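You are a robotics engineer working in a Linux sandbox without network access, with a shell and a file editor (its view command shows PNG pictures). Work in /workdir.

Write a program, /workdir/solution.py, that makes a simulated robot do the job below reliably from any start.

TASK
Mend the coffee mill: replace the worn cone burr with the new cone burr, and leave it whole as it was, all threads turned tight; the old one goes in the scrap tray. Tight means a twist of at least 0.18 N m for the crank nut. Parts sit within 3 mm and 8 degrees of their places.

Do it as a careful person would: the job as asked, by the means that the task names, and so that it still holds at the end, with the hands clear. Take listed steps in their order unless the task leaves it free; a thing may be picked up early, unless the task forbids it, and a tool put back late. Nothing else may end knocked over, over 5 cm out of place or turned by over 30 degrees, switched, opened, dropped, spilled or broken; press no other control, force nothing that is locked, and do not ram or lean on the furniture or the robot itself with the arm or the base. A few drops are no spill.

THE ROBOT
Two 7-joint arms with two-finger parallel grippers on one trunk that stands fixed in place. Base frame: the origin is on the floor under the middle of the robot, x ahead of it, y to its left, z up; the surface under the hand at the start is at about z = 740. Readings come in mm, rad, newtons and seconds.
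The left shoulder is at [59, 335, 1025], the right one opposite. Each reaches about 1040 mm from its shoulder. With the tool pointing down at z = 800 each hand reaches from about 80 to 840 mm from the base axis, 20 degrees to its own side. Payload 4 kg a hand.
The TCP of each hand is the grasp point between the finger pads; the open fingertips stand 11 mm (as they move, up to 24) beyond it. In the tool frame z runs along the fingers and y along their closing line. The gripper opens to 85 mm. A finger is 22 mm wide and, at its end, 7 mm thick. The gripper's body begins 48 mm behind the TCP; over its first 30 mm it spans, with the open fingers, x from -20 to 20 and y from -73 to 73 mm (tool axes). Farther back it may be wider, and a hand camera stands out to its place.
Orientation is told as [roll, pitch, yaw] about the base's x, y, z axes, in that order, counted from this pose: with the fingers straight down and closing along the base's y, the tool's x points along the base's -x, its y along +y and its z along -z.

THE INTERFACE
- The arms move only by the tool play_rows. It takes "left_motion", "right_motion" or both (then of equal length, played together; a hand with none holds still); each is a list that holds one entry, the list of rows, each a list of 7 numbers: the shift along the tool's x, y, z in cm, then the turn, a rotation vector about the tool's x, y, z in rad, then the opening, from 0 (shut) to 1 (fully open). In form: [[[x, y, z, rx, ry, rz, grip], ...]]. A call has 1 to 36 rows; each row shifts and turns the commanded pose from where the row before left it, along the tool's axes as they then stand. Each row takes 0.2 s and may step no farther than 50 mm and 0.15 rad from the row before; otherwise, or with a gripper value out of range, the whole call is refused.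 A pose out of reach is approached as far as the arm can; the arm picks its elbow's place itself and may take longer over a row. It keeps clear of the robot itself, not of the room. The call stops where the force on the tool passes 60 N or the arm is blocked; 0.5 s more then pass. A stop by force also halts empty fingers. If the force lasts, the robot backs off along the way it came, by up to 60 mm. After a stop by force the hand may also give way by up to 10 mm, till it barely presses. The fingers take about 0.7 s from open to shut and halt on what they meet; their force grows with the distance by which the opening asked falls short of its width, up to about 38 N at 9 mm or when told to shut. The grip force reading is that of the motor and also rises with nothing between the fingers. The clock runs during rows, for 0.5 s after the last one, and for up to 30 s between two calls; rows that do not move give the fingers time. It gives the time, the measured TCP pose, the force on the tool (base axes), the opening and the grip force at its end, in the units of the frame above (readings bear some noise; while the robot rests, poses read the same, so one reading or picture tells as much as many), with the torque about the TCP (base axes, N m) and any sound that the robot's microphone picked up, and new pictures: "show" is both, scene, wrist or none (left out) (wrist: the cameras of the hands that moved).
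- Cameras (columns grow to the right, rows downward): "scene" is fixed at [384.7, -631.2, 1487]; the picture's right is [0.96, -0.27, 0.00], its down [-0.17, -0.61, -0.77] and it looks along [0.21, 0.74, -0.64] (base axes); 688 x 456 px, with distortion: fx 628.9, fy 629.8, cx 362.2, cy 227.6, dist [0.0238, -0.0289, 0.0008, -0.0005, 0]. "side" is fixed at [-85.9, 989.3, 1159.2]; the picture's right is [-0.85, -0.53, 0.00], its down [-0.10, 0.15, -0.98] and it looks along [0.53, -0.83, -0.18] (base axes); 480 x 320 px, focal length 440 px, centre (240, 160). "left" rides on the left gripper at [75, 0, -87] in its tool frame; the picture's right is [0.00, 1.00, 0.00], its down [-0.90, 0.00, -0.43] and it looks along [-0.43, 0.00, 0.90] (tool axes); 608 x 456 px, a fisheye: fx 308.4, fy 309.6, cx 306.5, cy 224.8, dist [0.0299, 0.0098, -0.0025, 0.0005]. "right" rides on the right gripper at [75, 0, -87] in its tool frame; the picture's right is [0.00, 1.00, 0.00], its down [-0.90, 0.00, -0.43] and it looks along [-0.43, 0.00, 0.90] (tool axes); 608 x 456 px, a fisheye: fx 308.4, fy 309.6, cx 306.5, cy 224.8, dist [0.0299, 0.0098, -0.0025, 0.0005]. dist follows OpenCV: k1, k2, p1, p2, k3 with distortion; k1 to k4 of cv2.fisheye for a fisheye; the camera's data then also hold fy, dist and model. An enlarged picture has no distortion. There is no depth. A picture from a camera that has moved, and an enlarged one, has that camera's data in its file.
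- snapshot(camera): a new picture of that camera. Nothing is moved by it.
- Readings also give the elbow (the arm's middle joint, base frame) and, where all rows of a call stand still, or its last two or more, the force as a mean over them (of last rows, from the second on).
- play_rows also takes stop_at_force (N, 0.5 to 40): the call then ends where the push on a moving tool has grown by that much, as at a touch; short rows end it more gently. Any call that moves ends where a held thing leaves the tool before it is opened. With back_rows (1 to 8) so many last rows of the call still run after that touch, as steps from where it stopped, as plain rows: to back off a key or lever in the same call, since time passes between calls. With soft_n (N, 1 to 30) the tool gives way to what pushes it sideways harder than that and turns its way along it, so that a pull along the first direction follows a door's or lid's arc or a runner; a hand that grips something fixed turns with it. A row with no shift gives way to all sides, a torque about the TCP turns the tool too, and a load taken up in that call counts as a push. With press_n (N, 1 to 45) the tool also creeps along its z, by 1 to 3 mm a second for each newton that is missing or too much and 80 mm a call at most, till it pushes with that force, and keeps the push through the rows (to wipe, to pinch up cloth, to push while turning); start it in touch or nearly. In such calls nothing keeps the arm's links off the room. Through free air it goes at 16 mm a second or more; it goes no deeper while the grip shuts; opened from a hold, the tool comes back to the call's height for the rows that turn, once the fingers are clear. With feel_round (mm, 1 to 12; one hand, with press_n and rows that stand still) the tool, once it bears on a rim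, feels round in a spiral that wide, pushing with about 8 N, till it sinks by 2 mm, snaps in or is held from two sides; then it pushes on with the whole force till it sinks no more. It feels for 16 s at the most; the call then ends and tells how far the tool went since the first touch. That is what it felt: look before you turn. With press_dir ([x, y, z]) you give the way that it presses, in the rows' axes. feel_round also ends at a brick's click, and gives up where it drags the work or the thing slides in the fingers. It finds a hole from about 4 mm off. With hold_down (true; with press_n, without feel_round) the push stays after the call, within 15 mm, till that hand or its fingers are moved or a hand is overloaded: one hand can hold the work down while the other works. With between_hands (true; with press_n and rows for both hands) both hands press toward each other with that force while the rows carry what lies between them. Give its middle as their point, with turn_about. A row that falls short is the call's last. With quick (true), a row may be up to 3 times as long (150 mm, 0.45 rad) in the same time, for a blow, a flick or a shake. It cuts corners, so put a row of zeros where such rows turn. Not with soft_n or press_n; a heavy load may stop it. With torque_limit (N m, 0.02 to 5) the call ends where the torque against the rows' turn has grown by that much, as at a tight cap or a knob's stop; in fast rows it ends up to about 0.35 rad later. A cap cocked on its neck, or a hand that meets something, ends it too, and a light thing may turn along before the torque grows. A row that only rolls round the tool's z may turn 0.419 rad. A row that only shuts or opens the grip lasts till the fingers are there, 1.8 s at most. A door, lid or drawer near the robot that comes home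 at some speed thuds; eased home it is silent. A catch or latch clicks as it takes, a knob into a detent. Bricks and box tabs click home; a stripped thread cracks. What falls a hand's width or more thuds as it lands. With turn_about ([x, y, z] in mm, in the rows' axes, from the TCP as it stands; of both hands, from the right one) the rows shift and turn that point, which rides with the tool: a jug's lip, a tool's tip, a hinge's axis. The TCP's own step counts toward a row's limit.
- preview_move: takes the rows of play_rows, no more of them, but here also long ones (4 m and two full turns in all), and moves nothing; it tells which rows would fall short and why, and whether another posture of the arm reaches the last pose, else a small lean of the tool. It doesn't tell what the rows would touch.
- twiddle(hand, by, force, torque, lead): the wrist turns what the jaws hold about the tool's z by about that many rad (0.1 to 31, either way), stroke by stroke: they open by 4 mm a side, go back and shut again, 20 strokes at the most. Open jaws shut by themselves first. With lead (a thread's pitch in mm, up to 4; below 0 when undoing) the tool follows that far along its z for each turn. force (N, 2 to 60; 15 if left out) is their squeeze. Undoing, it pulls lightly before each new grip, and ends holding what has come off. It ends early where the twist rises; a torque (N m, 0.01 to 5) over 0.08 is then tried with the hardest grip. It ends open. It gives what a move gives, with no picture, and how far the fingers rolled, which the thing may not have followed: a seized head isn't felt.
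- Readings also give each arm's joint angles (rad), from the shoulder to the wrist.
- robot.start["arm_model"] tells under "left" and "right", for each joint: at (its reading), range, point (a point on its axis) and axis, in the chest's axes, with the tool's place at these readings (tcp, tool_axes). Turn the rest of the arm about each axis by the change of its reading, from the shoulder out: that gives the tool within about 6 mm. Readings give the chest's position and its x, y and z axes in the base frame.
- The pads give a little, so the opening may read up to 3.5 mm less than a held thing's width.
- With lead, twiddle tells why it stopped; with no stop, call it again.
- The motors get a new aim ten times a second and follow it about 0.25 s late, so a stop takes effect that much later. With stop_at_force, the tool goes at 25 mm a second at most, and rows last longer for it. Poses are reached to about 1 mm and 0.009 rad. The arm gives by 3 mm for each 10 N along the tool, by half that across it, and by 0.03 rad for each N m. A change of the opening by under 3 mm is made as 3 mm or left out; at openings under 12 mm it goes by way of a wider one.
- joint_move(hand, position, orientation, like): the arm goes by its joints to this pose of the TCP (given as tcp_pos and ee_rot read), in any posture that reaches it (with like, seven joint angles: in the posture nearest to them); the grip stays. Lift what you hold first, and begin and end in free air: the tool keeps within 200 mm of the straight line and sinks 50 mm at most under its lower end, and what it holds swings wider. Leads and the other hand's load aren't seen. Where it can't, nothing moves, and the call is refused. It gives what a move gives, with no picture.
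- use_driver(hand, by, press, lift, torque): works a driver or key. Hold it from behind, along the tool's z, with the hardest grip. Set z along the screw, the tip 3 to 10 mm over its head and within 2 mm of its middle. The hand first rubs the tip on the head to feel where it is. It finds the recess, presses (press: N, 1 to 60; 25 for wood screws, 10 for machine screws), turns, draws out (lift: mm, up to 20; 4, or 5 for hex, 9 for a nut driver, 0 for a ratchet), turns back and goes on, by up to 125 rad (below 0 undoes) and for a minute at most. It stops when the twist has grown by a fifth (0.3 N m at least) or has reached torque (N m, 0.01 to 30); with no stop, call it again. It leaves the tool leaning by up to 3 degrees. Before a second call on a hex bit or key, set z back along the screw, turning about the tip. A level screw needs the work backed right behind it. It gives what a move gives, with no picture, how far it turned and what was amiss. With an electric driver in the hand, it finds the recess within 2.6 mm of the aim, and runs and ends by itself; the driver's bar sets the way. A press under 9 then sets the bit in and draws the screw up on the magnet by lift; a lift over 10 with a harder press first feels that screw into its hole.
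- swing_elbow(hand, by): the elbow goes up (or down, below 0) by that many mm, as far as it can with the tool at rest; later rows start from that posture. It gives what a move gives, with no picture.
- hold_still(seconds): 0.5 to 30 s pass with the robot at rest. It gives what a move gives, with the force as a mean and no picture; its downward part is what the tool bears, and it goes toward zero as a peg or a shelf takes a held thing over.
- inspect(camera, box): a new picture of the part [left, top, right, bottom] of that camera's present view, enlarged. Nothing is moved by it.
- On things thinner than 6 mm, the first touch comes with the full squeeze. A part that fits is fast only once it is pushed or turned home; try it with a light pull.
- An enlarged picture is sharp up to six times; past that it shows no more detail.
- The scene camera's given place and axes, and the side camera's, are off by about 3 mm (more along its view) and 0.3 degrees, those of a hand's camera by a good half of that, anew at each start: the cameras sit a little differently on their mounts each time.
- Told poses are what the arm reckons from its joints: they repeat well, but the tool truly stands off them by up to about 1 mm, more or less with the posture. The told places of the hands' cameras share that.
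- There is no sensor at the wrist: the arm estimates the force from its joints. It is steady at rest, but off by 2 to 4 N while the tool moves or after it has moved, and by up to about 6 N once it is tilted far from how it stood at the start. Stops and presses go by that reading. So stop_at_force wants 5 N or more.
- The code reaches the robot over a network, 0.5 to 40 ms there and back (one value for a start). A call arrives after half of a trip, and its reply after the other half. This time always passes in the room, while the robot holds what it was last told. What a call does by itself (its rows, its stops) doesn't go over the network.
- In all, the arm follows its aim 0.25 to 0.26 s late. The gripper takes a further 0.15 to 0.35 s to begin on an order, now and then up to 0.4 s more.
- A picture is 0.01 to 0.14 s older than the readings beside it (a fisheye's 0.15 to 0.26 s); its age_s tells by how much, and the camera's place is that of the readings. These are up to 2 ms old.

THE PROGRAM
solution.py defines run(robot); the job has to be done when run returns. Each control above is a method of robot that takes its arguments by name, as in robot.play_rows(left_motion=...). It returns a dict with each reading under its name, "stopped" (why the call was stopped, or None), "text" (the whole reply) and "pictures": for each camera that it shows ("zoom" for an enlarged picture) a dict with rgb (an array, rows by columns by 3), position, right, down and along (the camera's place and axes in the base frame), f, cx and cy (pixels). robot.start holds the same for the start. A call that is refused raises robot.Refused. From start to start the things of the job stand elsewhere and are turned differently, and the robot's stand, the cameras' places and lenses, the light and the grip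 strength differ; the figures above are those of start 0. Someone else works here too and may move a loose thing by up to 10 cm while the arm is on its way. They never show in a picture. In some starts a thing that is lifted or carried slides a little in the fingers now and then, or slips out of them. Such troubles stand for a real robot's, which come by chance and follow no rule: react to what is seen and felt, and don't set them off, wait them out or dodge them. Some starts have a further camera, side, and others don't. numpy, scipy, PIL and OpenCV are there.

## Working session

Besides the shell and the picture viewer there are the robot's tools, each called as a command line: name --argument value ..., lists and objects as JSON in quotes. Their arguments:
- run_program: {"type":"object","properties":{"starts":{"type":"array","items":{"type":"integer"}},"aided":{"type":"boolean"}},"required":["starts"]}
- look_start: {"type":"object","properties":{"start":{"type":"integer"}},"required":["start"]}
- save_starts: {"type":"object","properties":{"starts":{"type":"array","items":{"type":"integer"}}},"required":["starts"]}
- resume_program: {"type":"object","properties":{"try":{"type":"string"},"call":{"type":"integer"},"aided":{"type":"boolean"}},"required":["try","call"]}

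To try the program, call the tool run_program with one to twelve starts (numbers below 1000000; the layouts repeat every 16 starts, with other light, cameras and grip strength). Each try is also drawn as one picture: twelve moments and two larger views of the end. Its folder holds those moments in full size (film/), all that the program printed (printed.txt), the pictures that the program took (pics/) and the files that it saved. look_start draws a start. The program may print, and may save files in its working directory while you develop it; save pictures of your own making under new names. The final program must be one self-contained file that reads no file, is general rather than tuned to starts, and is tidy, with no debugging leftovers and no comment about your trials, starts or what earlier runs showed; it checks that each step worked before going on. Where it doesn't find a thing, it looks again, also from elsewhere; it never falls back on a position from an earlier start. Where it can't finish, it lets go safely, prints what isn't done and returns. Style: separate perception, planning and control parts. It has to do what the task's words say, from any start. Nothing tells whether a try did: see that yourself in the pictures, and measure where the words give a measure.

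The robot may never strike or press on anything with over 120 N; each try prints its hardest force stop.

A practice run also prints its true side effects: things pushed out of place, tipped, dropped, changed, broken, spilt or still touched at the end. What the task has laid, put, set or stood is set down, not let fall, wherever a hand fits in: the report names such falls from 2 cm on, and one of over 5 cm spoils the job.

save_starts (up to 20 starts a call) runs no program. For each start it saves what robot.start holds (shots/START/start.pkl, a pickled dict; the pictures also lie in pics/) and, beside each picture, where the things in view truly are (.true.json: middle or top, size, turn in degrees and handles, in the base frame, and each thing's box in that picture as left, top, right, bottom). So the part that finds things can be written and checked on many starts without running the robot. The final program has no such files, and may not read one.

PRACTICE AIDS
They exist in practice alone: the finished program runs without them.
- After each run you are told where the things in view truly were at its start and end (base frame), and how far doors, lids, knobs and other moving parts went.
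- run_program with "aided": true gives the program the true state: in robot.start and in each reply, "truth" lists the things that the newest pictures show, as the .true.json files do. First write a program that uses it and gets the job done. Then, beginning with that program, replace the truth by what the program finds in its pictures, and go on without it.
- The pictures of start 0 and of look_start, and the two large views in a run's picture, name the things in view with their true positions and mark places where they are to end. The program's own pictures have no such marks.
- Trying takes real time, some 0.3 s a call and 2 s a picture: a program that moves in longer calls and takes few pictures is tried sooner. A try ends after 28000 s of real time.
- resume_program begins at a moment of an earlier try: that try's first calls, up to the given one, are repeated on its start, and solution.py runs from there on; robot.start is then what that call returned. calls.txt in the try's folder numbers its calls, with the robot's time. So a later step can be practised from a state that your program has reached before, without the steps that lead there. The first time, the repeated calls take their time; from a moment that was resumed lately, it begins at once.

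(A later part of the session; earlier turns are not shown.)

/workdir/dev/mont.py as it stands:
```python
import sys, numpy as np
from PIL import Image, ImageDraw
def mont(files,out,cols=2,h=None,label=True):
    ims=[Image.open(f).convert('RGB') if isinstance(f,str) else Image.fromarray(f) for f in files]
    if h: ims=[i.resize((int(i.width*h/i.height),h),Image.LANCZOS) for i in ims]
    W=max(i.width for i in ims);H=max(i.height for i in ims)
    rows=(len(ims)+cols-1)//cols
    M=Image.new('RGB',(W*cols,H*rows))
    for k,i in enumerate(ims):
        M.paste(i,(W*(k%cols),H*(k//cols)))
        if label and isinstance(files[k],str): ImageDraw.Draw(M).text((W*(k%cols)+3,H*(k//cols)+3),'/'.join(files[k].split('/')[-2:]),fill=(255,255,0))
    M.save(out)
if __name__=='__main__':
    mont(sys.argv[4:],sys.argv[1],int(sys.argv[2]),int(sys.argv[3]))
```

resume_program --try "runs/004_start0" --call 37

```text
start 0: the program ran to its end; ended at 288 s after 41 calls; force stops 0; side effects: none; picture: runs/006_start0/film.png
truly, at the start (base frame, mm): coffee mill middle [678.0, 29.0, 822.0], turned -72.0 degrees; cone burr middle [634.0, -106.0, 760.0], turned 164.0 degrees; ring burr middle [678.0, 29.0, 820.0], turned -72.0 degrees; mill hopper middle [678.0, 29.0, 855.0], turned -72.0 degrees; mill crank middle [691.0, -11.0, 903.0], turned -72.0 degrees; crank nut middle [678.0, 29.0, 903.0], turned -72.0 degrees; worn cone burr middle [678.0, 29.0, 826.0], turned -72.0 degrees; scrap tray top [516.0, 54.0, 744.0], turned -90.0 degrees; valve needle middle [611.0, 231.0, 798.0], turned -90.0 degrees; tower shelf middle [421.0, 324.0, 760.0], turned -90.0 degrees; upper post middle [611.0, 278.0, 811.0], turned -90.0 degrees; piston seal middle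 [531.0, -221.0, 744.0], turned -90.0 degrees; dome nut middle [341.0, 284.0, 749.0], turned -90.0 degrees; tower shelf middle [511.0, 324.0, 760.0], turned -90.0 degrees; upper post middle [611.0, 324.0, 811.0], turned -90.0 degrees; shelf rest middle [466.0, 324.0, 747.0], turned -90.0 degrees
truly, at the end (base frame, mm): coffee mill middle [678.0, 29.0, 822.0], turned -72.0 degrees; cone burr middle [634.0, -106.0, 760.0], turned 164.0 degrees; ring burr middle [678.0, 29.0, 820.0], turned -72.0 degrees; mill hopper middle [678.0, 29.0, 855.0], turned -72.0 degrees; mill crank middle [691.0, -13.0, 898.0], turned -72.0 degrees; crank nut middle [400.0, 100.0, 749.0], turned 15.0 degrees; worn cone burr middle [678.0, 29.0, 826.0], turned -72.0 degrees; scrap tray top [516.0, 54.0, 744.0], turned -90.0 degrees; scrap tray middle [516.0, 54.0, 750.0], turned -90.0 degrees; valve needle middle [611.0, 231.0, 798.0], turned -90.0 degrees; upper post middle [611.0, 278.0, 811.0], turned -90.0 degrees; mill leaflet middle [892.0, -66.0, 873.0], turned -90.0 degrees; piston middle [716.0, -221.0, 804.0], turned -90.0 degrees; spacer ring middle [621.0, -221.0, 744.0], turned -90.0 degrees; piston seal middle [531.0, -221.0, 744.0], turned -90.0 degrees; upper post middle [611.0, 324.0, 811.0], turned -90.0 degrees
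-0.004, 0.621, 2.688] [1.0, -0.3, -0.9] 0.468
[-0.3, 0, 0] 263.8 [641.0, 28.4, 979.6] [-0.004, 0.621, 2.688] [1.0, -0.3, -0.9] 0.468
[-0.3, 0, 0] 264.5 [639.9, 28.8, 979.7] [-0.004, 0.621, 2.688] [1.0, -0.4, -0.5] 0.468
[-0.3, 0, 0] 265.3 [640.0, 28.8, 979.8] [-0.004, 0.621, 2.688] [1.0, -0.4, -0.5] 0.468
[0, 0.5, 0] 266.0 [640.0, 28.9, 979.7] [-0.004, 0.621, 2.688] [1.0, -0.4, -0.5] 0.468
[0, 0.5, 0] 266.7 [640.4, 30.0, 979.7] [-0.006, 0.621, 2.688] [1.4, 0.1, -0.5] 0.471
[0, 0.5, 0] 267.4 [640.4, 29.9, 979.9] [-0.004, 0.621, 2.688] [1.3, 0.2, -0.5] 0.469
[0, -0.5, 0] 268.2 [640.4, 29.9, 979.8] [-0.004, 0.621, 2.688] [1.4, 0.2, -0.4] 0.469
[0, -0.5, 0] 268.9 [639.8, 28.7, 979.8] [-0.006, 0.621, 2.688] [1.5, 0.1, -0.8] 0.468
[0, -0.5, 0] 269.6 [639.9, 28.9, 979.6] [-0.006, 0.621, 2.688] [1.5, 0.2, -0.8] 0.468
[0, 0, -20] 270.9 [640.0, 28.5, 960.0] [-0.006, 0.621, 2.688] [2.8, -0.1, -0.7] 0.499
[0, 0, -20] 272.3 [640.3, 28.9, 940.0] [-0.005, 0.623, 2.688] [0.8, 1.7, -0.4] 0.572
[0, 0, 40] 273.6 [639.7, 28.4, 979.8] [-0.003, 0.621, 2.688] [2.1, 0.3, 0.5] 0.489
[0, 0, -20] 274.9 [640.6, 28.7, 959.1] [-0.005, 0.621, 2.688] [0.8, 0.1, -0.3] 0.522
[0, 30, 0] 275.8 [639.9, 58.4, 959.9] [-0.003, 0.623, 2.688] [1.9, 0.0, -0.2] 0.604
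[0, -30, 0] 276.8 [640.0, 28.7, 959.4] [-0.005, 0.621, 2.688] [2.6, 0.9, -0.3] 0.511
[30, 0, 0] 277.7 [670.3, 28.7, 960.1] [-0.003, 0.621, 2.688] [3.4, 0.3, 0.2] 0.517
[-30, 0, 0] 278.6 [639.6, 28.3, 959.7] [-0.003, 0.623, 2.688] [2.4, 1.8, 0.3] 0.504
[0, 0, -2] 279.3 [639.9, 28.3, 957.8] [-0.005, 0.621, 2.688] [2.7, 1.1, 0.4] 0.504
[0, 0, -2] 280.1 [639.8, 28.5, 955.6] [-0.003, 0.621, 2.688] [2.5, 0.6, 0.8] 0.51
[0, 0, -2] 280.8 [640.0, 28.3, 953.4] [-0.003, 0.621, 2.688] [1.8, 0.7, 0.7] 0.513
[0, 0, -2] 281.5 [639.6, 28.6, 951.2] [-0.003, 0.621, 2.688] [1.2, 0.8, -0.2] 0.517
[0, 0, -2] 282.2 [639.7, 28.7, 950.1] [-0.003, 0.621, 2.688] [1.2, 1.3, -0.4] 0.52
[0, 0, -2] 282.9 [639.9, 28.4, 947.5] [-0.003, 0.621, 2.688] [0.9, 1.4, 0.0] 0.524
[0, 0, -2] 283.7 [639.8, 28.5, 945.6] [-0.005, 0.621, 2.688] [0.9, 1.5, -0.4] 0.527
[0, 0, -2] 284.4 [640.3, 29.1, 943.4] [-0.005, 0.621, 2.688] [0.9, 1.0, 0.0] 0.534
[0, 0, -2] 285.1 [639.9, 27.9, 942.1] [-0.003, 0.623, 2.688] [1.4, 0.9, 0.9] 0.534
[0, 0, -2] 285.8 [639.9, 28.3, 939.8] [-0.004, 0.622, 2.688] [0.9, 0.9, 0.6] 0.538
hold 288.4 [639.9, 28.3, 940.0] [-0.004, 0.622, 2.688] [0.9, 0.9, 0.6] 0.538
{'stopped': None, 'text': 'every row is in reach', 'every row is in reach': '', 'pictures': {}}
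```

```bash
cd /workdir; head -16 runs/006_start0/printed.txt | cut -c1-160
```

```text
move [ 520  100 1000] | t 249.0 p [519.9, 100.0, 1001.1] rot [-0.01, -0.014, -0.007] F [0.8, -1.3, 1.4] T [0.17, 0.19, -0.08] op 51.5 gf 0.1 stop None
move [ 520  100 1000] | t 251.9 p [520.2, 101.1, 999.0] rot [-0.011, 0.003, -1.569] F [1.7, -1.3, -0.7] T [0.19, 0.3, -0.08] op 51.5 gf 0.0 stop None
move [640  29 980] | t 255.6 p [640.5, 29.2, 979.7] rot [-0.007, 0.621, 2.686] F [1.3, 0.0, -0.6] T [-0.04, 0.29, -0.22] op 51.5 gf 0.1 stop None
start 255.6 [640.5, 29.2, 979.7] [-0.007, 0.621, 2.686] [1.3, 0.0, -0.6] 0.468
[0.846, 0.539, 0.55, 1.62, -0.609, 0.478, 0.468] [0.         0.62       2.69159265]
[0, 0, 0] 256.3 [640.2, 28.8, 979.8] [-0.004, 0.621, 2.688] [1.2, 0.1, -0.6] 0.468
[0, 0, 0] 258.0 [640.2, 28.8, 979.7] [-0.004, 0.621, 2.688] [1.2, 0.1, -0.6] 0.468
[0.3, 0, 0] 258.8 [640.2, 28.8, 979.7] [-0.004, 0.621, 2.688] [1.2, 0.0, -0.7] 0.468
[0.3, 0, 0] 259.5 [640.2, 28.8, 979.7] [-0.004, 0.621, 2.688] [1.2, 0.0, -0.6] 0.468
[0.3, 0, 0] 260.2 [641.1, 28.4, 979.6] [-0.004, 0.621, 2.688] [0.9, -0.2, -0.8] 0.468
[0.3, 0, 0] 260.9 [641.0, 28.4, 979.6] [-0.004, 0.621, 2.688] [1.0, -0.2, -0.8] 0.468
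[0.3, 0, 0] 261.6 [641.0, 28.4, 979.7] [-0.004, 0.621, 2.688] [1.0, -0.3, -0.9] 0.468
[-0.3, 0, 0] 262.4 [641.0, 28.4, 979.6] [-0.004, 0.621, 2.688] [1.0, -0.3, -0.8] 0.468
[-0.3, 0, 0] 263.1 [641.0, 28.4, 979.6] [-0.004, 0.621, 2.688] [1.0, -0.3, -0.9] 0.468
[-0.3, 0, 0] 263.8 [641.0, 28.4, 979.6] [-0.004, 0.621, 2.688] [1.0, -0.3, -0.9] 0.468
[-0.3, 0, 0] 264.5 [639.9, 28.8, 979.7] [-0.004, 0.621, 2.688] [1.0, -0.4, -0.5] 0.468
```

```bash
cd /workdir; cat > dev/lib1.py <<'E'
import numpy as np, cv2, pickle
from scipy.spatial.transform import Rotation as Rot
from PIL import Image
R0=np.diag([-1.,1,-1]); UP=np.array([0,0,1.]); LEAN=0.66
def rpy2R(r): return Rot.from_euler('xyz',r).as_matrix()@R0
def att(yaw,tilt): return Rot.from_euler('yz',[tilt,yaw]).as_matrix()@R0
def wrap(a): return (a+np.pi)%(2*np.pi)-np.pi
def tip(w): return 11+57.15*(np.sqrt(1-((w/2-4.6)/57.15)**2)-0.749)-1.2
def tcp_for(low,yaw,tilt,w):
    """TCP that puts the lowest pad corner at `low`"""
    return np.array(low,float)-att(yaw,tilt)@np.array([-11.*np.sign(tilt),0,tip(w)])
class Arm:
    def __init__(s,robot,h):
        s.r=robot; s.h=h; s.last=robot.start; s.g=min(1,robot.start[h+'_opening']/85); s.sync()
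        if robot.start[h+'_gripper_force']>10: s.g=0
    def rd(s,k): return s.last[s.h+'_'+k]
    def sync(s):
        s.p=np.array(s.rd('tcp_pos'),float); e=s.rd('ee_rot'); s.R=rpy2R(e); s.tilt=e[1]
        j7=s.rd('joint angles')[6]; guess=(2.7-j7) if s.h=='left' else (j7-2.6)
        s.yaw=guess+wrap(e[2]-guess)
    def near(s,yaw):
        mid=2.7 if s.h=='left' else -2.6
        return mid+wrap(yaw-mid)
    def play(s,rows,**k):
        for i in range(0,len(rows),36):
            s.last=s.r.play_rows(**{s.h+'_motion':[rows[i:i+36]]},**k)
            if s.last['stopped']: break
    def go(s,p,yaw=None,tilt=None,w=None,step=35,rest=0,quiet=False,**k):
        p=np.array(p,float); yaw=s.yaw if yaw is None else yaw; tilt=s.tilt if tilt is None else tilt
        if w is not None: s.g=w/85
        n=max(1,int(np.ceil(np.linalg.norm(p-s.p)/step)),int(np.ceil(np.hypot(yaw-s.yaw,tilt-s.tilt)/0.125)))
        rows=[];pa,Ra=s.p,s.R
        for i in range(1,n+1):
            f=i/n;pb=s.p+(p-s.p)*f;Rb=att(s.yaw+(yaw-s.yaw)*f,s.tilt+(tilt-s.tilt)*f)
            rows.append([*map(float,Ra.T@(pb-pa)/10),*map(float,Rot.from_matrix(Ra.T@Rb).as_rotvec()),float(s.g)]);pa,Ra=pb,Rb
        rows+=[[0,0,0,0,0,0,float(s.g)]]*rest
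        s.play(rows,**k)
        s.p,s.R,s.yaw,s.tilt=p,Ra,yaw,tilt
        if s.last['stopped'] or k.get('press_n') or k.get('soft_n'):
            s.sync(); s.yaw,s.tilt=(yaw,tilt) if abs(s.yaw-yaw)+abs(s.tilt-tilt)<0.05 else (s.yaw,s.tilt)
        if not quiet: s.log('go',np.round(p,1))
    def grip(s,w):
        s.g=w/85; s.play([[0,0,0,0,0,0,float(s.g)]]); s.log('grip',w)
    def log(s,*a):
        print(*a,'| t',s.last['t'],s.rd('tcp_pos'),s.rd('ee_rot'),'F',s.rd('wrist_force'),'op',s.rd('opening'),s.rd('gripper_force'),'j',s.rd('joint angles')[5:],extra(s.last)[:150])
    def snap(s,name,cam=None):
        cam=cam or s.h
        r=s.r.snapshot(camera=cam); save(name,r['pictures'][cam],r); return r
    def look(s,P,name,size=60,cam=None):
        r=s.snap(name,cam); cam=cam or s.h; pic=r['pictures'][cam]
        uv=project(pic,P)[0]; w=max(pic['f']*size/np.linalg.norm(np.array(P)-pic['position']),20)
        z=s.r.inspect(camera=cam,box=[int(x) for x in(uv[0]-w,uv[1]-w,uv[0]+w,uv[1]+w)]); save(name+'z',z['pictures']['zoom'],z)
        return r
def save(name,pic,r=None):
    Image.fromarray(pic['rgb']).save(name+'.png'); pickle.dump(dict(pic,truth=r.get('truth') if r else None),open(name+'.pkl','wb'))
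def project(pic,P):
    P=np.atleast_2d(np.asarray(P,float))-np.asarray(pic['position'])
    x,y,z=P@np.asarray(pic['right']),P@np.asarray(pic['down']),P@np.asarray(pic['along'])
    f=pic['f'];fy=pic.get('fy',f);m=pic.get('model');k=pic.get('dist')
    if m=='fisheye':
        r=np.hypot(x,y);th=np.arctan2(r,z);td=th*(1+k[0]*th**2+k[1]*th**4+k[2]*th**6+k[3]*th**8)
        sc=td/np.maximum(r,1e-9);u,v=x*sc,y*sc
    else:
        u,v=x/z,y/z
        if m=='radial':
            r2=u*u+v*v;g=1+k[0]*r2+k[1]*r2**2+k[4]*r2**3
            u,v=u*g+2*k[2]*u*v+k[3]*(r2+2*u*u),v*g+k[2]*(r2+2*v*v)+2*k[3]*u*v
    return np.stack([f*u+pic['cx'],fy*v+pic['cy']],-1)
def truth(r): return {x['name']:x for x in r.get('truth') or []}
def show(r,*names):
    T=truth(r)
    print('   ','; '.join(f"{n} {T[n].get('centre')} y{T[n]['yaw']} t{T[n].get('tilt')} {T[n].get('foot_top_z')}" for n in names if n in T))
def extra(r):
    return ' / '.join(l for l in r['text'].split('\n') if not l.startswith(('left_','right_','chest','t:')))
E
cat > dev/e5.py <<'E'
def run(robot):
    a=Arm(robot,'left'); m=np.array([678,29.])
    def at(xy,z,w,yaw,tilt=LEAN): return tcp_for([*xy,z],yaw,tilt,w)
    def take(name,xy,z,w,yaw,lift,size,wo=None):
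        a.go(at(xy,z+lift,w,yaw),yaw,LEAN,w=wo or w+16,rest=3); a.look([*xy,z],name+'_0',size)
        a.go(at(xy,z,w,yaw),step=8,stop_at_force=8); a.go(a.p,rest=2,quiet=True); a.look([*xy,z],name+'_1',size)
        a.look([*xy,z],name+'_s',70,'scene')
        a.grip(0); r=a.look([*xy,z],name+'_2',size); show(r,name.replace('_',' '),'coffee mill')
    def park(name,xy,z,w,yaw,size):
        a.go(at(xy,900,w,yaw),yaw); a.go(at(xy,z+15,w,yaw),rest=3);r=a.look([*xy,z+15],name+'_4',size); show(r,name.replace('_',' '))
        a.go(at(xy,z-5,w,yaw),step=3,stop_at_force=6)
        a.grip(w+16); a.go(a.p+UP*30,rest=3); r=a.look([*xy,z],name+'_5',size); show(r,name.replace('_',' '))
        a.go(a.p+UP*170)
    a.go([560,80,990],a.yaw,0)
    yaw=a.near(np.radians(-72)+np.pi)
    a.go([560,80,990],yaw,LEAN)
    take('mill_crank',m,886,22,yaw,35,30)
    a.go(at(m,886.5,22,yaw,LEAN-0.15),tilt=LEAN-0.15,rest=2); r=a.look([*m,890],'crank_lv',30); show(r,'mill crank')
    a.go(a.p+UP*35,step=4,rest=2); r=a.look([*m,920],'crank_3',30); show(r,'mill crank')
    xy=[400,-20]
    a.go(at(xy,950,22,yaw,a.tilt)); a.go(at(xy,760,22,yaw,a.tilt));a.go(at(xy,735,22,yaw,a.tilt),step=3,stop_at_force=6)
    a.grip(38); a.go(a.p+UP*40,tilt=LEAN,rest=3); r=a.look([xy[0],xy[1]-30,750],'crank_5',70); show(r,'mill crank'); a.go(a.p+UP*170)
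    yaw=a.near(-0.45+np.pi)
    take('mill_hopper',m,869,20,yaw,50,55)
    a.go(a.p+UP*90,step=5,rest=2); r=a.look([*m,950],'hopper_3',55); show(r,'mill hopper')
    a.go(at([420,-200],960,20,yaw)); park('mill_hopper',[420,-200],783,20,yaw,55)
    a.go(at([420,-200],960,20,yaw))
    take('ring_burr',m,822,56,yaw,90,40)
    a.go(a.p+UP*110,step=5,rest=2); r=a.look([*m,930],'ring_3',40); show(r,'ring burr')
    a.go(at([500,-100],940,56,yaw));park('ring_burr',[500,-100],756,56,yaw,40)
    a.go(at([500,-100],960,20,yaw))
    take('worn_cone_burr',m,834,16,yaw,80,35)
    a.go(a.p+UP*110,step=5,rest=2); r=a.look([*m,950],'worn_3',25); show(r,'worn cone burr')
    park('worn_cone_burr',[516,54],771,16,yaw,25)
    a.go(at(m,930,16,yaw),w=50,rest=3); a.look([*m,904],'shaft',40)
    a.look([*m,860],'shaft_s',70,'scene')
E
cat dev/lib1.py dev/e5.py > solution.py
```

```text
(no output)
```

resume_program --try "runs/004_start0" --call 37 --aided true

```text
start 0: the program crashed; ended at 307 s after 55 calls; force stops 0; side effects: none; picture: runs/007_start0/film.png
truly, at the start (base frame, mm): coffee mill middle [678.0, 29.0, 822.0], turned -72.0 degrees; cone burr middle [634.0, -106.0, 760.0], turned 164.0 degrees; ring burr middle [678.0, 29.0, 820.0], turned -72.0 degrees; mill hopper middle [678.0, 29.0, 855.0], turned -72.0 degrees; mill crank middle [691.0, -11.0, 903.0], turned -72.0 degrees; crank nut middle [678.0, 29.0, 903.0], turned -72.0 degrees; worn cone burr middle [678.0, 29.0, 826.0], turned -72.0 degrees; scrap tray top [516.0, 54.0, 744.0], turned -90.0 degrees; valve needle middle [611.0, 231.0, 798.0], turned -90.0 degrees; tower shelf middle [421.0, 324.0, 760.0], turned -90.0 degrees; upper post middle [611.0, 278.0, 811.0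], turned -90.0 degrees; piston seal middle [531.0, -221.0, 744.0], turned -90.0 degrees; dome nut middle [341.0, 284.0, 749.0], turned -90.0 degrees; tower shelf middle [511.0, 324.0, 760.0], turned -90.0 degrees; upper post middle [611.0, 324.0, 811.0], turned -90.0 degrees; shelf rest middle [466.0, 324.0, 747.0], turned -90.0 degrees
truly, at the end (base frame, mm): coffee mill middle [678.0, 29.0, 822.0], turned -72.0 degrees; cone burr middle [634.0, -106.0, 760.0], turned 164.0 degrees; ring burr middle [678.0, 29.0, 820.0], turned -72.0 degrees; mill hopper middle [422.0, -200.0, 769.0], turned -71.0 degrees; mill crank middle [413.0, -59.0, 759.0], turned -72.0 degrees; crank nut middle [400.0, 100.0, 749.0], turned 15.0 degrees; worn cone burr middle [678.0, 29.0, 826.0], turned -72.0 degrees; scrap tray top [516.0, 54.0, 744.0], turned -90.0 degrees; piston seal middle [531.0, -221.0, 744.0], turned -90.0 degrees; piston seal middle [531.0, -306.0, 744.0], turned -90.0 degrees; spacer ring middle [621.0, -221.0, 744.0], turned -90.0 degrees; piston collar middle [621.0, -306.0, 748.0], turned -90.0 degrees; scrap tray middle [516.0, 54.0, 750.0], turned -90.0 degrees; piston middle [716.0, -221.0, 804.0], turned -90.0 degrees; cylinder liner middle [716.0, -311.0, 772.0], turned -90.0 degrees; spare group head middle [606.0, -486.0, 819.0], turned -90.0 degrees
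 414.6 -197.4  985.6] | t 296.9 [430.7, -183.0, 985.7] [0.092, 0.63, 2.786] F [20.6, 18.9, -5.1] op 19.2 37.6 j [0.52, -0.4] left joints allow a turn about the tool's z of: [4.363, -0.175]
go [ 414.6 -197.4  925.6] | t 297.8 [420.5, -191.3, 927.5] [0.059, 0.665, 2.751] F [6.4, 10.2, -0.7] op 19.2 38.0 j [0.346, -0.431] left joints allow a turn about the tool's z of: [4.712, 0.0]
go [ 414.6 -197.4  823.6] | t 299.5 [415.6, -197.6, 823.7] [-0.002, 0.661, 2.693] F [1.1, 0.3, -2.3] op 19.2 37.8 j [0.152, -0.447] left joints allow a turn about the tool's z of: [5.061, -0.524]
    mill hopper [422.0, -200.0, 783.0] y-72.0 t0 [754.0, 812.0]
go [ 414.6 -197.4  803.6] | t 302.1 [416.1, -198.0, 809.1] [-0.002, 0.661, 2.693] F [1.5, 0.7, 0.3] op 19.2 37.6 j [0.122, -0.45] left joints allow a turn about the tool's z of: [5.061, -0.873] / stopped in row 7 (left hand): the force on the tool changed by as much as was asked;
grip 36 | t 303.2 [415.2, -197.9, 809.2] [-0.002, 0.661, 2.693] F [1.7, 0.1, -0.2] op 35.8 0.0 j [0.12, -0.452] left joints allow a turn about the tool's z of: [5.061, -0.873]
go [ 416.1 -198.   839.1] | t 304.5 [415.7, -197.0, 839.4] [-0.002, 0.661, 2.693] F [3.3, 0.9, -1.5] op 35.8 0.1 j [0.183, -0.445] left joints allow a turn about the tool's z of: [4.887, -0.349]
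    mill hopper [422.0, -200.0, 769.0] y-71.0 t0 [740.0, 798.0]
go [ 416.1 -198.  1009.1] | t 306.9 [414.8, -183.0, 932.8] [-0.188, 0.518, 2.592] F [3.7, 5.2, -10.4] op 35.8 0.0 j [0.717, -0.447] left joints allow a turn about the tool's z of: [4.363, 0.0] / the left forearm leant on something, up to 18 N / stops so far: 1 / stopped in row 5 (l
Traceback (most recent call last):
  File "solution.py", line 101, in run
    a.go(at([420,-200],960,20,yaw))
    ~~~~^^^^^^^^^^^^^^^^^^^^^^^^^^^
  File "solution.py", line 37, in go
    s.play(rows,**k)
    ~~~~~~^^^^^^^^^^
  File "solution.py", line 26, in play
    s.last=s.r.play_rows(**{s.h+'_motion':[rows[i:i+36]]},**k)
           ~~~~~~~~~~~~~^^^^^^^^^^^^^^^^^^^^^^^^^^^^^^^^^^^^^^
Refused: row 1 steps farther than a row can; nothing moved
```

```bash
cd /workdir/runs/007_start0; sed -e 's/left joints allow a turn about the tool.s z of: \[[^]]*\]//' printed.txt | head -26 | cut -c1-200; python3 ../../dev/mont.py /workdir/dev/m1.png 4 400 mill_crank_0z.png mill_crank_2z.png mill_crank_sz.png crank_3z.png  crank_5z.png mill_hopper_0z.png mill_hopper_sz.png mill_hopper_2z.png hopper_3z.png mill_hopper_4z.png mill_hopper_5z.png mill_hopper_5.png
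```

```text
go [560.  80. 990.] | t 248.8 [560.1, 80.5, 991.0] [-0.009, -0.014, -0.002] F [0.1, -0.8, 1.5] op 51.5 0.1 j [1.723, -2.964] 
go [560.  80. 990.] | t 256.5 [559.5, 79.5, 991.5] [-0.011, 0.67, 1.871] F [0.3, -0.1, 0.3] op 51.5 0.0 j [0.808, 1.583] 
go [676.2  34.6 946.5] | t 258.4 [676.2, 34.0, 948.2] [-0.009, 0.67, 1.872] F [1.2, 0.7, -0.3] op 38.4 0.0 j [0.86, 1.45] 
go [676.2  34.6 911.5] | t 260.8 [676.1, 34.2, 913.2] [-0.009, 0.67, 1.872] F [0.7, -0.3, 0.5] op 38.4 0.0 j [0.789, 1.51] 
grip 0 | t 263.9 [676.3, 34.1, 913.3] [-0.011, 0.67, 1.872] F [2.1, -0.2, 0.6] op 22.1 38.1 j [0.789, 1.508] 
    mill crank [691.0, -13.0, 898.0] y-72.0 t9 [871.0, 925.0]; coffee mill [678.0, 29.0, 822.0] y-72.0 t0 [740.0, 904.0]
go [677.4  30.9 912.6] | t 265.7 [677.3, 30.9, 914.4] [-0.003, 0.515, 1.876] F [4.0, 1.2, 1.8] op 22.1 38.5 j [0.92, 1.295] 
    mill crank [691.0, -13.0, 898.0] y-72.0 t9 [870.0, 925.0]
go [677.4  30.9 947.6] | t 268.8 [677.2, 30.2, 949.5] [-0.002, 0.513, 1.876] F [1.2, -0.5, 0.4] op 22.1 37.7 j [1.007, 1.257] 
    mill crank [691.0, -14.0, 933.0] y-72.0 t9 [906.0, 960.0]
go [399.4 -18.1 976.1] | t 271.5 [398.0, -16.9, 976.8] [-0.007, 0.515, 1.878] F [0.3, -0.2, -0.4] op 22.1 37.5 j [0.572, 1.052] 
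go [399.4 -18.1 786.1] | t 273.2 [399.0, -17.9, 786.1] [-0.004, 0.515, 1.88] F [0.6, 0.2, 0.0] op 22.1 37.9 j [-0.159, 1.58] 
go [399.4 -18.1 761.1] | t 275.5 [399.7, -17.3, 768.7] [-0.004, 0.516, 1.879] F [0.7, -0.1, 3.0] op 22.1 37.4 j [-0.234, 1.592]  / stopped in row 9 (left hand): the force on the tool changed by as muc
grip 38 | t 276.6 [399.7, -17.3, 768.7] [-0.004, 0.516, 1.879] F [0.8, -0.9, 1.1] op 38.1 0.1 j [-0.234, 1.592] 
go [399.7 -17.3 808.7] | t 278.2 [399.6, -17.4, 808.7] [-0.002, 0.66, 1.885] F [3.6, 0.1, 1.3] op 38.1 0.0 j [-0.34, 1.52] 
    mill crank [413.0, -59.0, 759.0] y-72.0 t0 [740.0, 778.0]
go [399.7 -17.3 978.7] | t 280.2 [398.4, -16.6, 979.5] [-0.002, 0.66, 1.883] F [1.7, -0.7, 1.3] op 38.1 0.0 j [0.389, 1.272] 
go [672.6  31.6 944.6] | t 283.0 [672.3, 31.9, 944.9] [-0.002, 0.658, 2.686] F [2.2, 1.8, -1.2] op 34.9 0.0 j [0.328, 0.456] 
go [672.6  31.6 894.6] | t 285.8 [671.8, 31.9, 895.3] [-0.002, 0.658, 2.688] F [1.8, 0.5, 1.2] op 34.9 0.0 j [0.188, 0.513] 
grip 0 | t 289.0 [671.9, 31.8, 895.4] [-0.004, 0.658, 2.686] F [2.0, 0.4, 1.3] op 19.2 38.0 j [0.188, 0.513] 
    mill hopper [678.0, 29.0, 855.0] y-72.0 t0 [826.0, 884.0]; coffee mill [678.0, 29.0, 822.0] y-72.0 t0 [740.0, 904.0]
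go [672.6  31.6 984.6] | t 293.9 [672.5, 31.7, 984.5] [-0.002, 0.658, 2.686] F [1.8, 0.0, -3.2] op 19.2 38.2 j [0.435, 0.384] 
    mill hopper [679.0, 29.0, 944.0] y-72.0 t0 [915.0, 973.0]
go [ 414.6 -197.4  985.6] | t 296.9 [430.7, -183.0, 985.7] [0.092, 0.63, 2.786] F [20.6, 18.9, -5.1] op 19.2 37.6 j [0.52, -0.4] 
go [ 414.6 -197.4  925.6] | t 297.8 [420.5, -191.3, 927.5] [0.059, 0.665, 2.751] F [6.4, 10.2, -0.7] op 19.2 38.0 j [0.346, -0.431] 
go [ 414.6 -197.4  823.6] | t 299.5 [415.6, -197.6, 823.7] [-0.002, 0.661, 2.693] F [1.1, 0.3, -2.3] op 19.2 37.8 j [0.152, -0.447] 
```

View /workdir/dev/m1.png

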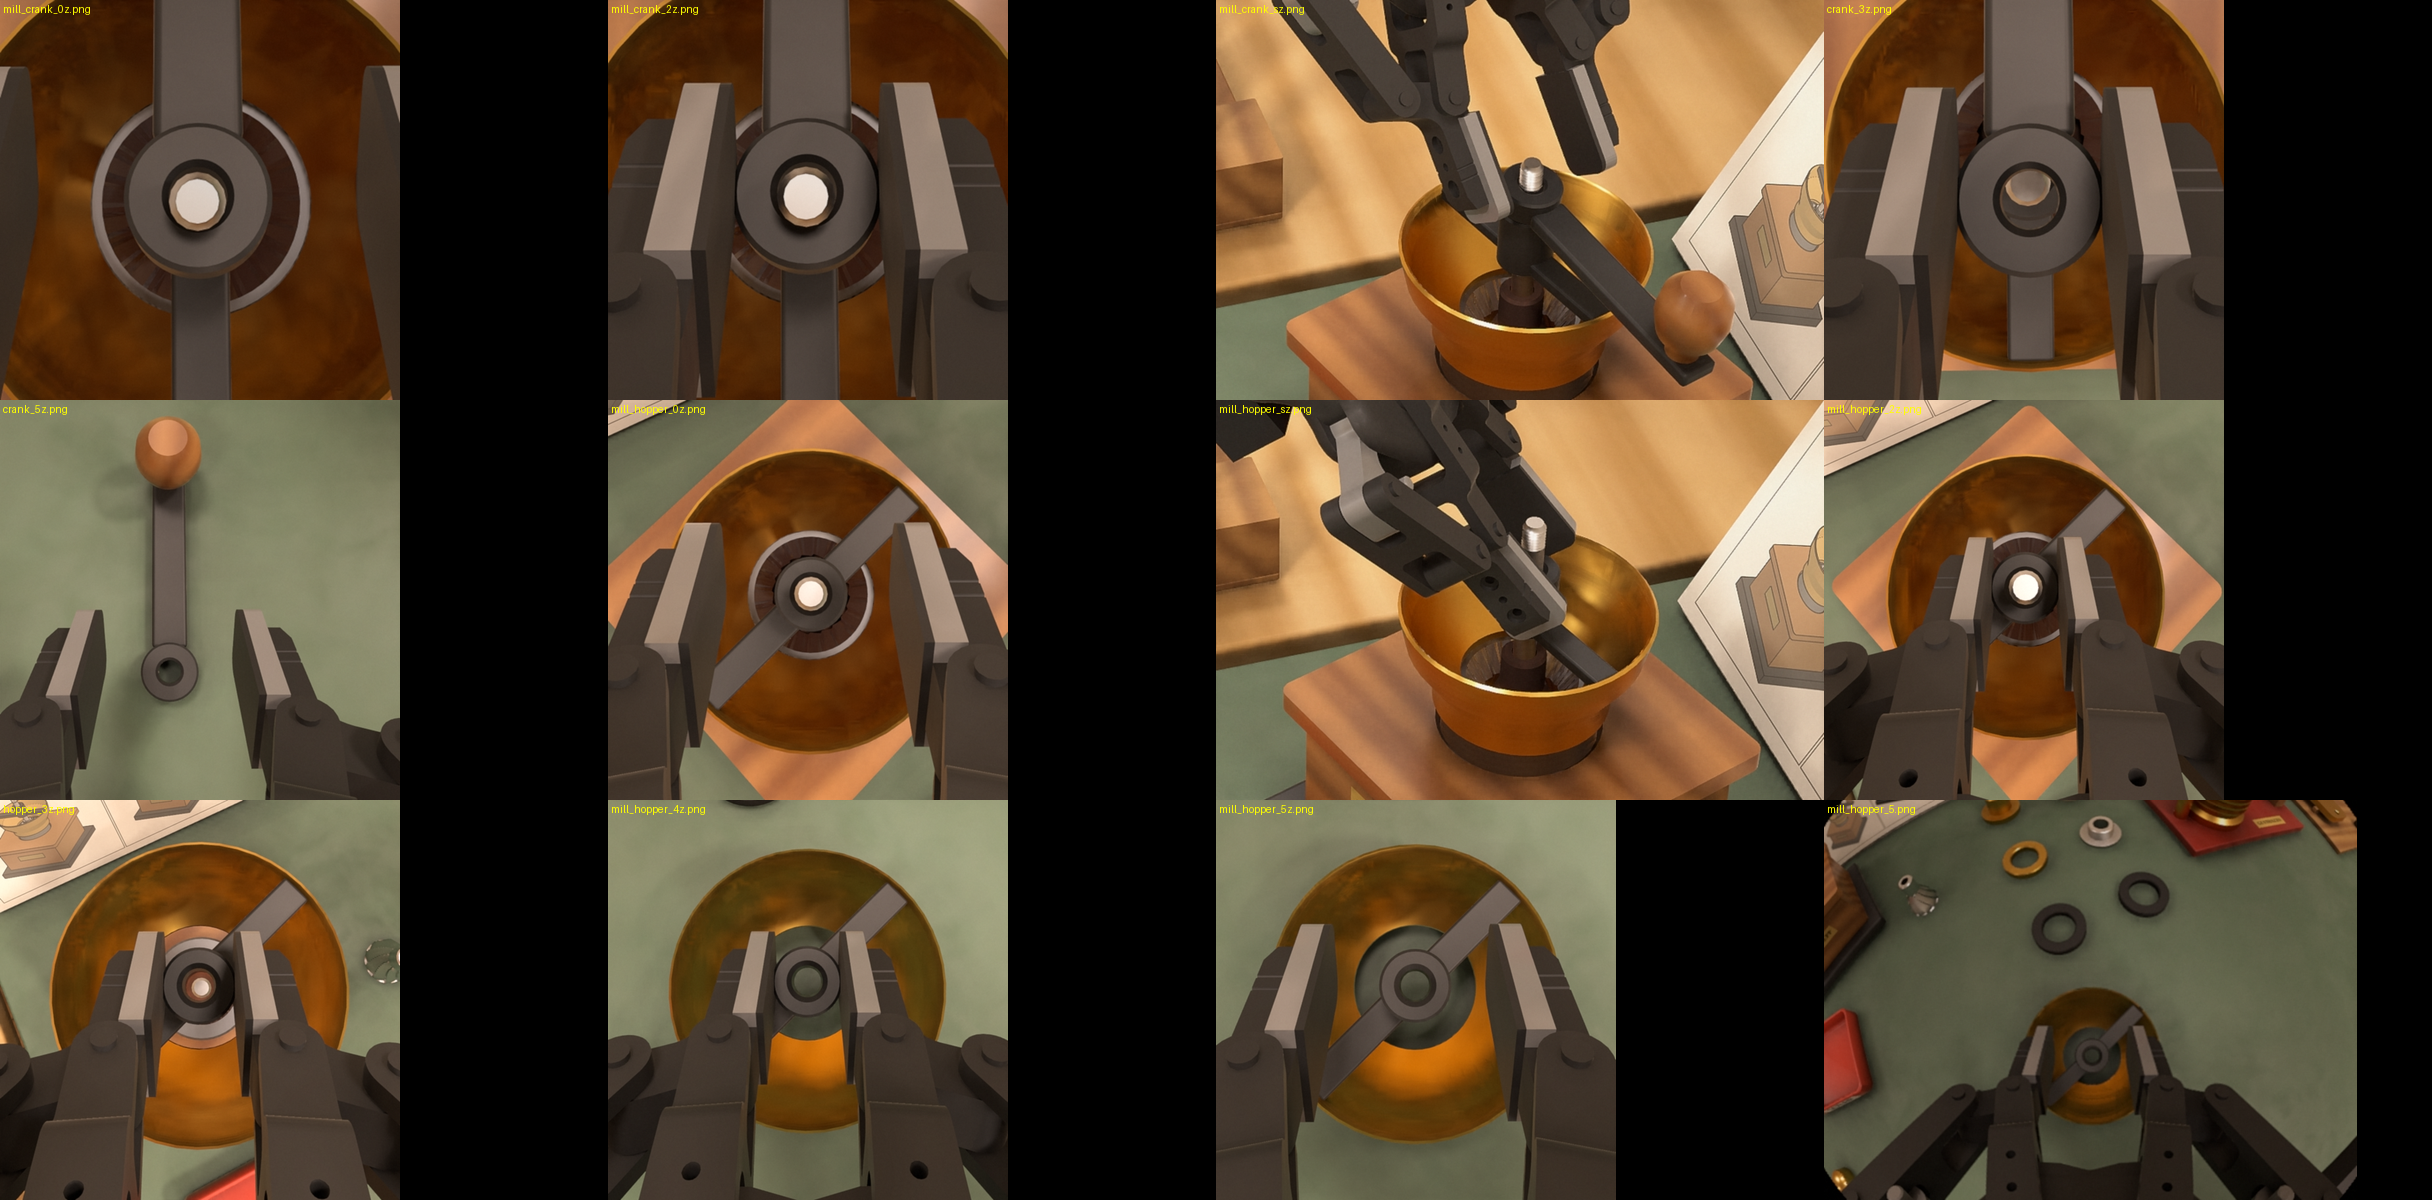

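```bash
cd /workdir; python3 - <<'E'
s=open('dev/lib1.py').read()
s=s.replace("if not l.startswith(('left_','right_','chest','t:')))","if not l.startswith(('left_','right_','chest','t:')) and 'joints allow' not in l)")
s=s.replace("k.get('soft_n'):","k.get('soft_n') or 0:")
open('dev/lib1.py','w').write(s)
s=open('dev/e5.py').read()
s=s.replace("    a=Arm(robot,'left');","    o=Arm(robot,'right'); o.go([350,-480,1120]); a=Arm(robot,'left');")
s=s.replace("LEAN-0.15","LEAN+0.157")
s=s.replace("[420,-200]","[400,-170]").replace("[500,-100]","[510,-100]")
open('dev/e5.py','w').write(s)
E
cat dev/lib1.py dev/e5.py > solution.py
```

```text
(no output)
```

resume_program --try "runs/004_start0" --call 37 --aided true

```text
start 0: the program ran to its end; ended at 374 s after 113 calls; force stops 0; side effects: none; picture: runs/008_start0/film.png
truly, at the start (base frame, mm): coffee mill middle [678.0, 29.0, 822.0], turned -72.0 degrees; cone burr middle [634.0, -106.0, 760.0], turned 164.0 degrees; ring burr middle [678.0, 29.0, 820.0], turned -72.0 degrees; mill hopper middle [678.0, 29.0, 855.0], turned -72.0 degrees; mill crank middle [691.0, -11.0, 903.0], turned -72.0 degrees; crank nut middle [678.0, 29.0, 903.0], turned -72.0 degrees; worn cone burr middle [678.0, 29.0, 826.0], turned -72.0 degrees; scrap tray top [516.0, 54.0, 744.0], turned -90.0 degrees; valve needle middle [611.0, 231.0, 798.0], turned -90.0 degrees; tower shelf middle [421.0, 324.0, 760.0], turned -90.0 degrees; upper post middle [611.0, 278.0, 811.0], turned -90.0 degrees; piston seal middle [531.0, -221.0, 744.0], turned -90.0 degrees; dome nut middle [341.0, 284.0, 749.0], turned -90.0 degrees; tower shelf middle [511.0, 324.0, 760.0], turned -90.0 degrees; upper post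 middle [611.0, 324.0, 811.0], turned -90.0 degrees; shelf rest middle [466.0, 324.0, 747.0], turned -90.0 degrees
truly, at the end (base frame, mm): coffee mill middle [678.0, 29.0, 822.0], turned -72.0 degrees; cone burr middle [634.0, -106.0, 760.0], turned 164.0 degrees; ring burr middle [512.0, -100.0, 754.0], turned -72.0 degrees; mill hopper middle [402.0, -170.0, 769.0], turned -71.0 degrees; mill crank middle [413.0, -60.0, 759.0], turned -72.0 degrees; crank nut middle [400.0, 100.0, 749.0], turned 15.0 degrees; worn cone burr middle [518.0, 54.0, 764.0], turned -72.0 degrees; scrap tray top [516.0, 54.0, 744.0], turned -90.0 degrees; valve needle middle [611.0, 231.0, 798.0], turned -90.0 degrees; scrap tray middle [516.0, 54.0, 750.0], turned -90.0 degrees; mill leaflet middle [892.0, -66.0, 873.0], turned -90.0 degrees; upper post middle [611.0, 278.0, 811.0], turned -90.0 degrees; piston middle [716.0, -221.0, 804.0], turned -90.0 degrees; spacer ring middle [621.0, -221.0, 744.0], turned -90.0 degrees; upper post middle [611.0, 324.0, 811.0], turned -90.0 degrees; peg board middle [611.0, 324.0, 757.0], turned -90.0 degrees
nd): the force on the tool changed by as much as was asked; the commanded pose now lies on the row's line, as far along as th
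grip 72 | t 339.2 [508.3, -98.7, 778.7] [-0.003, 0.658, 2.688] F [0.1, 0.2, -1.3] op 72.3 0.0 j [-0.15, -0.286] 
go [507.4 -98.5 808.5] | t 340.6 [507.9, -98.0, 808.3] [-0.005, 0.658, 2.688] F [0.9, 0.6, 0.0] op 72.3 0.1 j [-0.084, -0.272] 
    ring burr [512.0, -100.0, 754.0] y-72.0 t0 [740.0, 768.0]
go [507.4 -98.5 978.5] | t 343.2 [507.6, -98.3, 977.3] [-0.005, 0.658, 2.688] F [2.8, 1.3, -0.6] op 72.3 0.1 j [0.365, -0.272] 
go [504.6 -97.4 985.6] | t 343.9 [505.4, -96.5, 984.4] [-0.005, 0.658, 2.688] F [2.2, 1.9, -0.2] op 72.3 0.0 j [0.38, -0.278] 
go [672.6  31.6 939.7] | t 346.4 [673.1, 32.0, 938.4] [0.002, 0.658, 2.697] F [2.7, 0.6, 0.7] op 32.3 0.0 j [0.283, 0.229] 
go [672.6  31.6 859.7] | t 351.3 [672.5, 31.8, 859.3] [0.002, 0.658, 2.697] F [1.0, 0.1, -1.0] op 32.3 0.0 j [0.079, 0.26] 
grip 0 | t 354.2 [672.5, 31.5, 859.3] [0.002, 0.658, 2.697] F [1.6, -0.1, -0.7] op 16.0 38.2 j [0.079, 0.26] 
    worn cone burr [678.0, 29.0, 826.0] y-72.0 t0 [806.0, 846.0]; coffee mill [678.0, 29.0, 822.0] y-72.0 t0 [740.0, 904.0]
go [672.6  31.6 969.7] | t 359.9 [674.3, 31.1, 968.9] [0.002, 0.658, 2.697] F [1.1, 0.3, -2.3] op 16.0 37.9 j [0.367, 0.194] 
    worn cone burr [680.0, 28.0, 936.0] y-72.0 t0 [915.0, 956.0]
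go [510.6  56.6 925.7] | t 361.7 [511.3, 56.3, 925.9] [0.004, 0.662, 2.697] F [2.1, 0.3, -0.9] op 16.0 38.0 j [0.003, 0.094] 
go [510.6  56.6 811.7] | t 363.7 [511.1, 56.4, 811.6] [0.004, 0.658, 2.697] F [3.1, 0.2, -1.4] op 16.0 38.0 j [-0.389, 0.089] 
    worn cone burr [517.0, 54.0, 778.0] y-72.0 t0 [758.0, 799.0]
go [510.6  56.6 791.7] | t 366.1 [512.4, 56.5, 797.1] [0.002, 0.662, 2.696] F [1.8, 0.8, 0.0] op 16.0 38.2 j [-0.442, 0.08] stopped in row 7 (left hand): the force on the tool changed by as much as was asked; the commanded pose now lies on the row's line, as far along as th
grip 32 | t 367.2 [511.3, 56.7, 797.1] [0.002, 0.662, 2.696] F [2.7, 1.3, -1.1] op 32.0 0.0 j [-0.445, 0.08] 
go [512.4  56.5 827.1] | t 368.5 [511.5, 56.3, 827.3] [0.003, 0.656, 2.69] F [1.4, 0.8, -1.3] op 32.0 0.1 j [-0.333, 0.099] 
    worn cone burr [518.0, 54.0, 764.0] y-72.0 t0 [744.0, 784.0]
go [512.4  56.5 997.1] | t 371.2 [511.2, 55.4, 996.6] [-0.004, 0.656, 2.691] F [3.2, 0.3, 0.3] op 32.0 0.1 j [0.262, 0.044] 
go [672.6  31.6 955.7] | t 373.4 [671.5, 31.3, 954.9] [-0.004, 0.656, 2.691] F [1.6, 0.4, -0.5] op 49.9 0.0 j [0.34, 0.325]
```

```bash
cd /workdir/runs/008_start0; sed -n '7,15p;30,36p' printed.txt | cut -c1-150; python3 ../../dev/mont.py /workdir/dev/m1.png 4 380 ring_burr_0z.png ring_burr_sz.png ring_burr_2z.png ring_burr_5z.png worn_cone_burr_0z.png worn_cone_burr_sz.png worn_cone_burr_2z.png worn_3z.png worn_cone_burr_5z.png shaft_sz.png shaftz.png crank_3z.png; python3 -c "
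from PIL import Image
i=Image.open('/workdir/dev/m1.png'); i.resize((i.width*3//4,i.height*3//4),Image.LANCZOS).save('/workdir/dev/m1.png')"
```

```text
    mill crank [691.0, -13.0, 898.0] y-72.0 t9 [871.0, 925.0]; coffee mill [678.0, 29.0, 822.0] y-72.0 t0 [740.0, 904.0]
go [675.   38.3 910.8] | t 268.8 [674.7, 37.5, 912.4] [-0.002, 0.819, 1.883] F [3.5, -0.6, 1.4] op 22.1 37.8 j [0.71, 1.752] 
    mill crank [690.0, -11.0, 905.0] y-72.0 t0 [886.0, 924.0]
go [675.   38.3 945.8] | t 271.9 [674.4, 38.4, 947.8] [-0.009, 0.822, 1.877] F [1.0, 0.5, -0.3] op 22.1 37.5 j [0.764, 1.681] 
    mill crank [690.0, -11.0, 940.0] y-72.0 t0 [921.0, 959.0]
go [397.  -10.7 974.3] | t 275.3 [396.8, -9.1, 974.8] [-0.009, 0.822, 1.878] F [0.7, 0.3, -0.1] op 22.1 37.9 j [0.356, 2.126] 
go [397.  -10.7 784.3] | t 278.1 [396.7, -10.0, 784.6] [-0.005, 0.82, 1.876] F [3.5, 0.3, 1.4] op 22.1 38.0 j [0.972, 3.058] 
go [397.  -10.7 759.3] | t 280.5 [397.1, -10.9, 766.5] [-0.007, 0.826, 1.875] F [1.4, -0.3, 2.1] op 22.1 38.3 j [1.068, 3.054] stopped in row 9 (left 
grip 38 | t 281.8 [397.1, -10.8, 766.5] [-0.007, 0.826, 1.875] F [1.6, -0.6, 1.7] op 38.1 0.1 j [1.068, 3.054] 
grip 36 | t 309.6 [395.7, -167.6, 808.7] [0.002, 0.661, 2.695] F [1.8, 1.9, 0.4] op 35.8 0.0 j [0.035, -0.564] 
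go [ 395.7 -167.6  838.7] | t 310.9 [396.0, -166.5, 839.1] [-0.003, 0.654, 2.689] F [2.5, 1.4, -0.3] op 35.8 0.0 j [0.115, -0.548] 
    mill hopper [402.0, -170.0, 769.0] y-71.0 t0 [740.0, 798.0]
go [ 395.7 -167.6 1008.7] | t 313.0 [395.9, -167.9, 1009.0] [-0.003, 0.654, 2.689] F [2.1, -0.1, 0.1] op 35.8 0.0 j [0.553, -0.543] 
go [ 394.6 -167.4  985.6] | t 313.7 [394.4, -167.0, 985.4] [-0.003, 0.654, 2.689] F [2.6, 0.6, 1.3] op 35.8 0.1 j [0.489, -0.55] 
go [675.3  30.3 933.9] | t 316.8 [675.2, 30.5, 934.2] [-0.005, 0.658, 2.69] F [0.9, -0.1, 0.3] op 72.0 0.2 j [0.276, 0.222] 
go [675.3  30.3 843.9] | t 321.3 [675.0, 30.8, 844.1] [-0.005, 0.658, 2.69] F [2.3, 0.6, 0.1] op 72.0 0.1 j [0.049, 0.255] 
```

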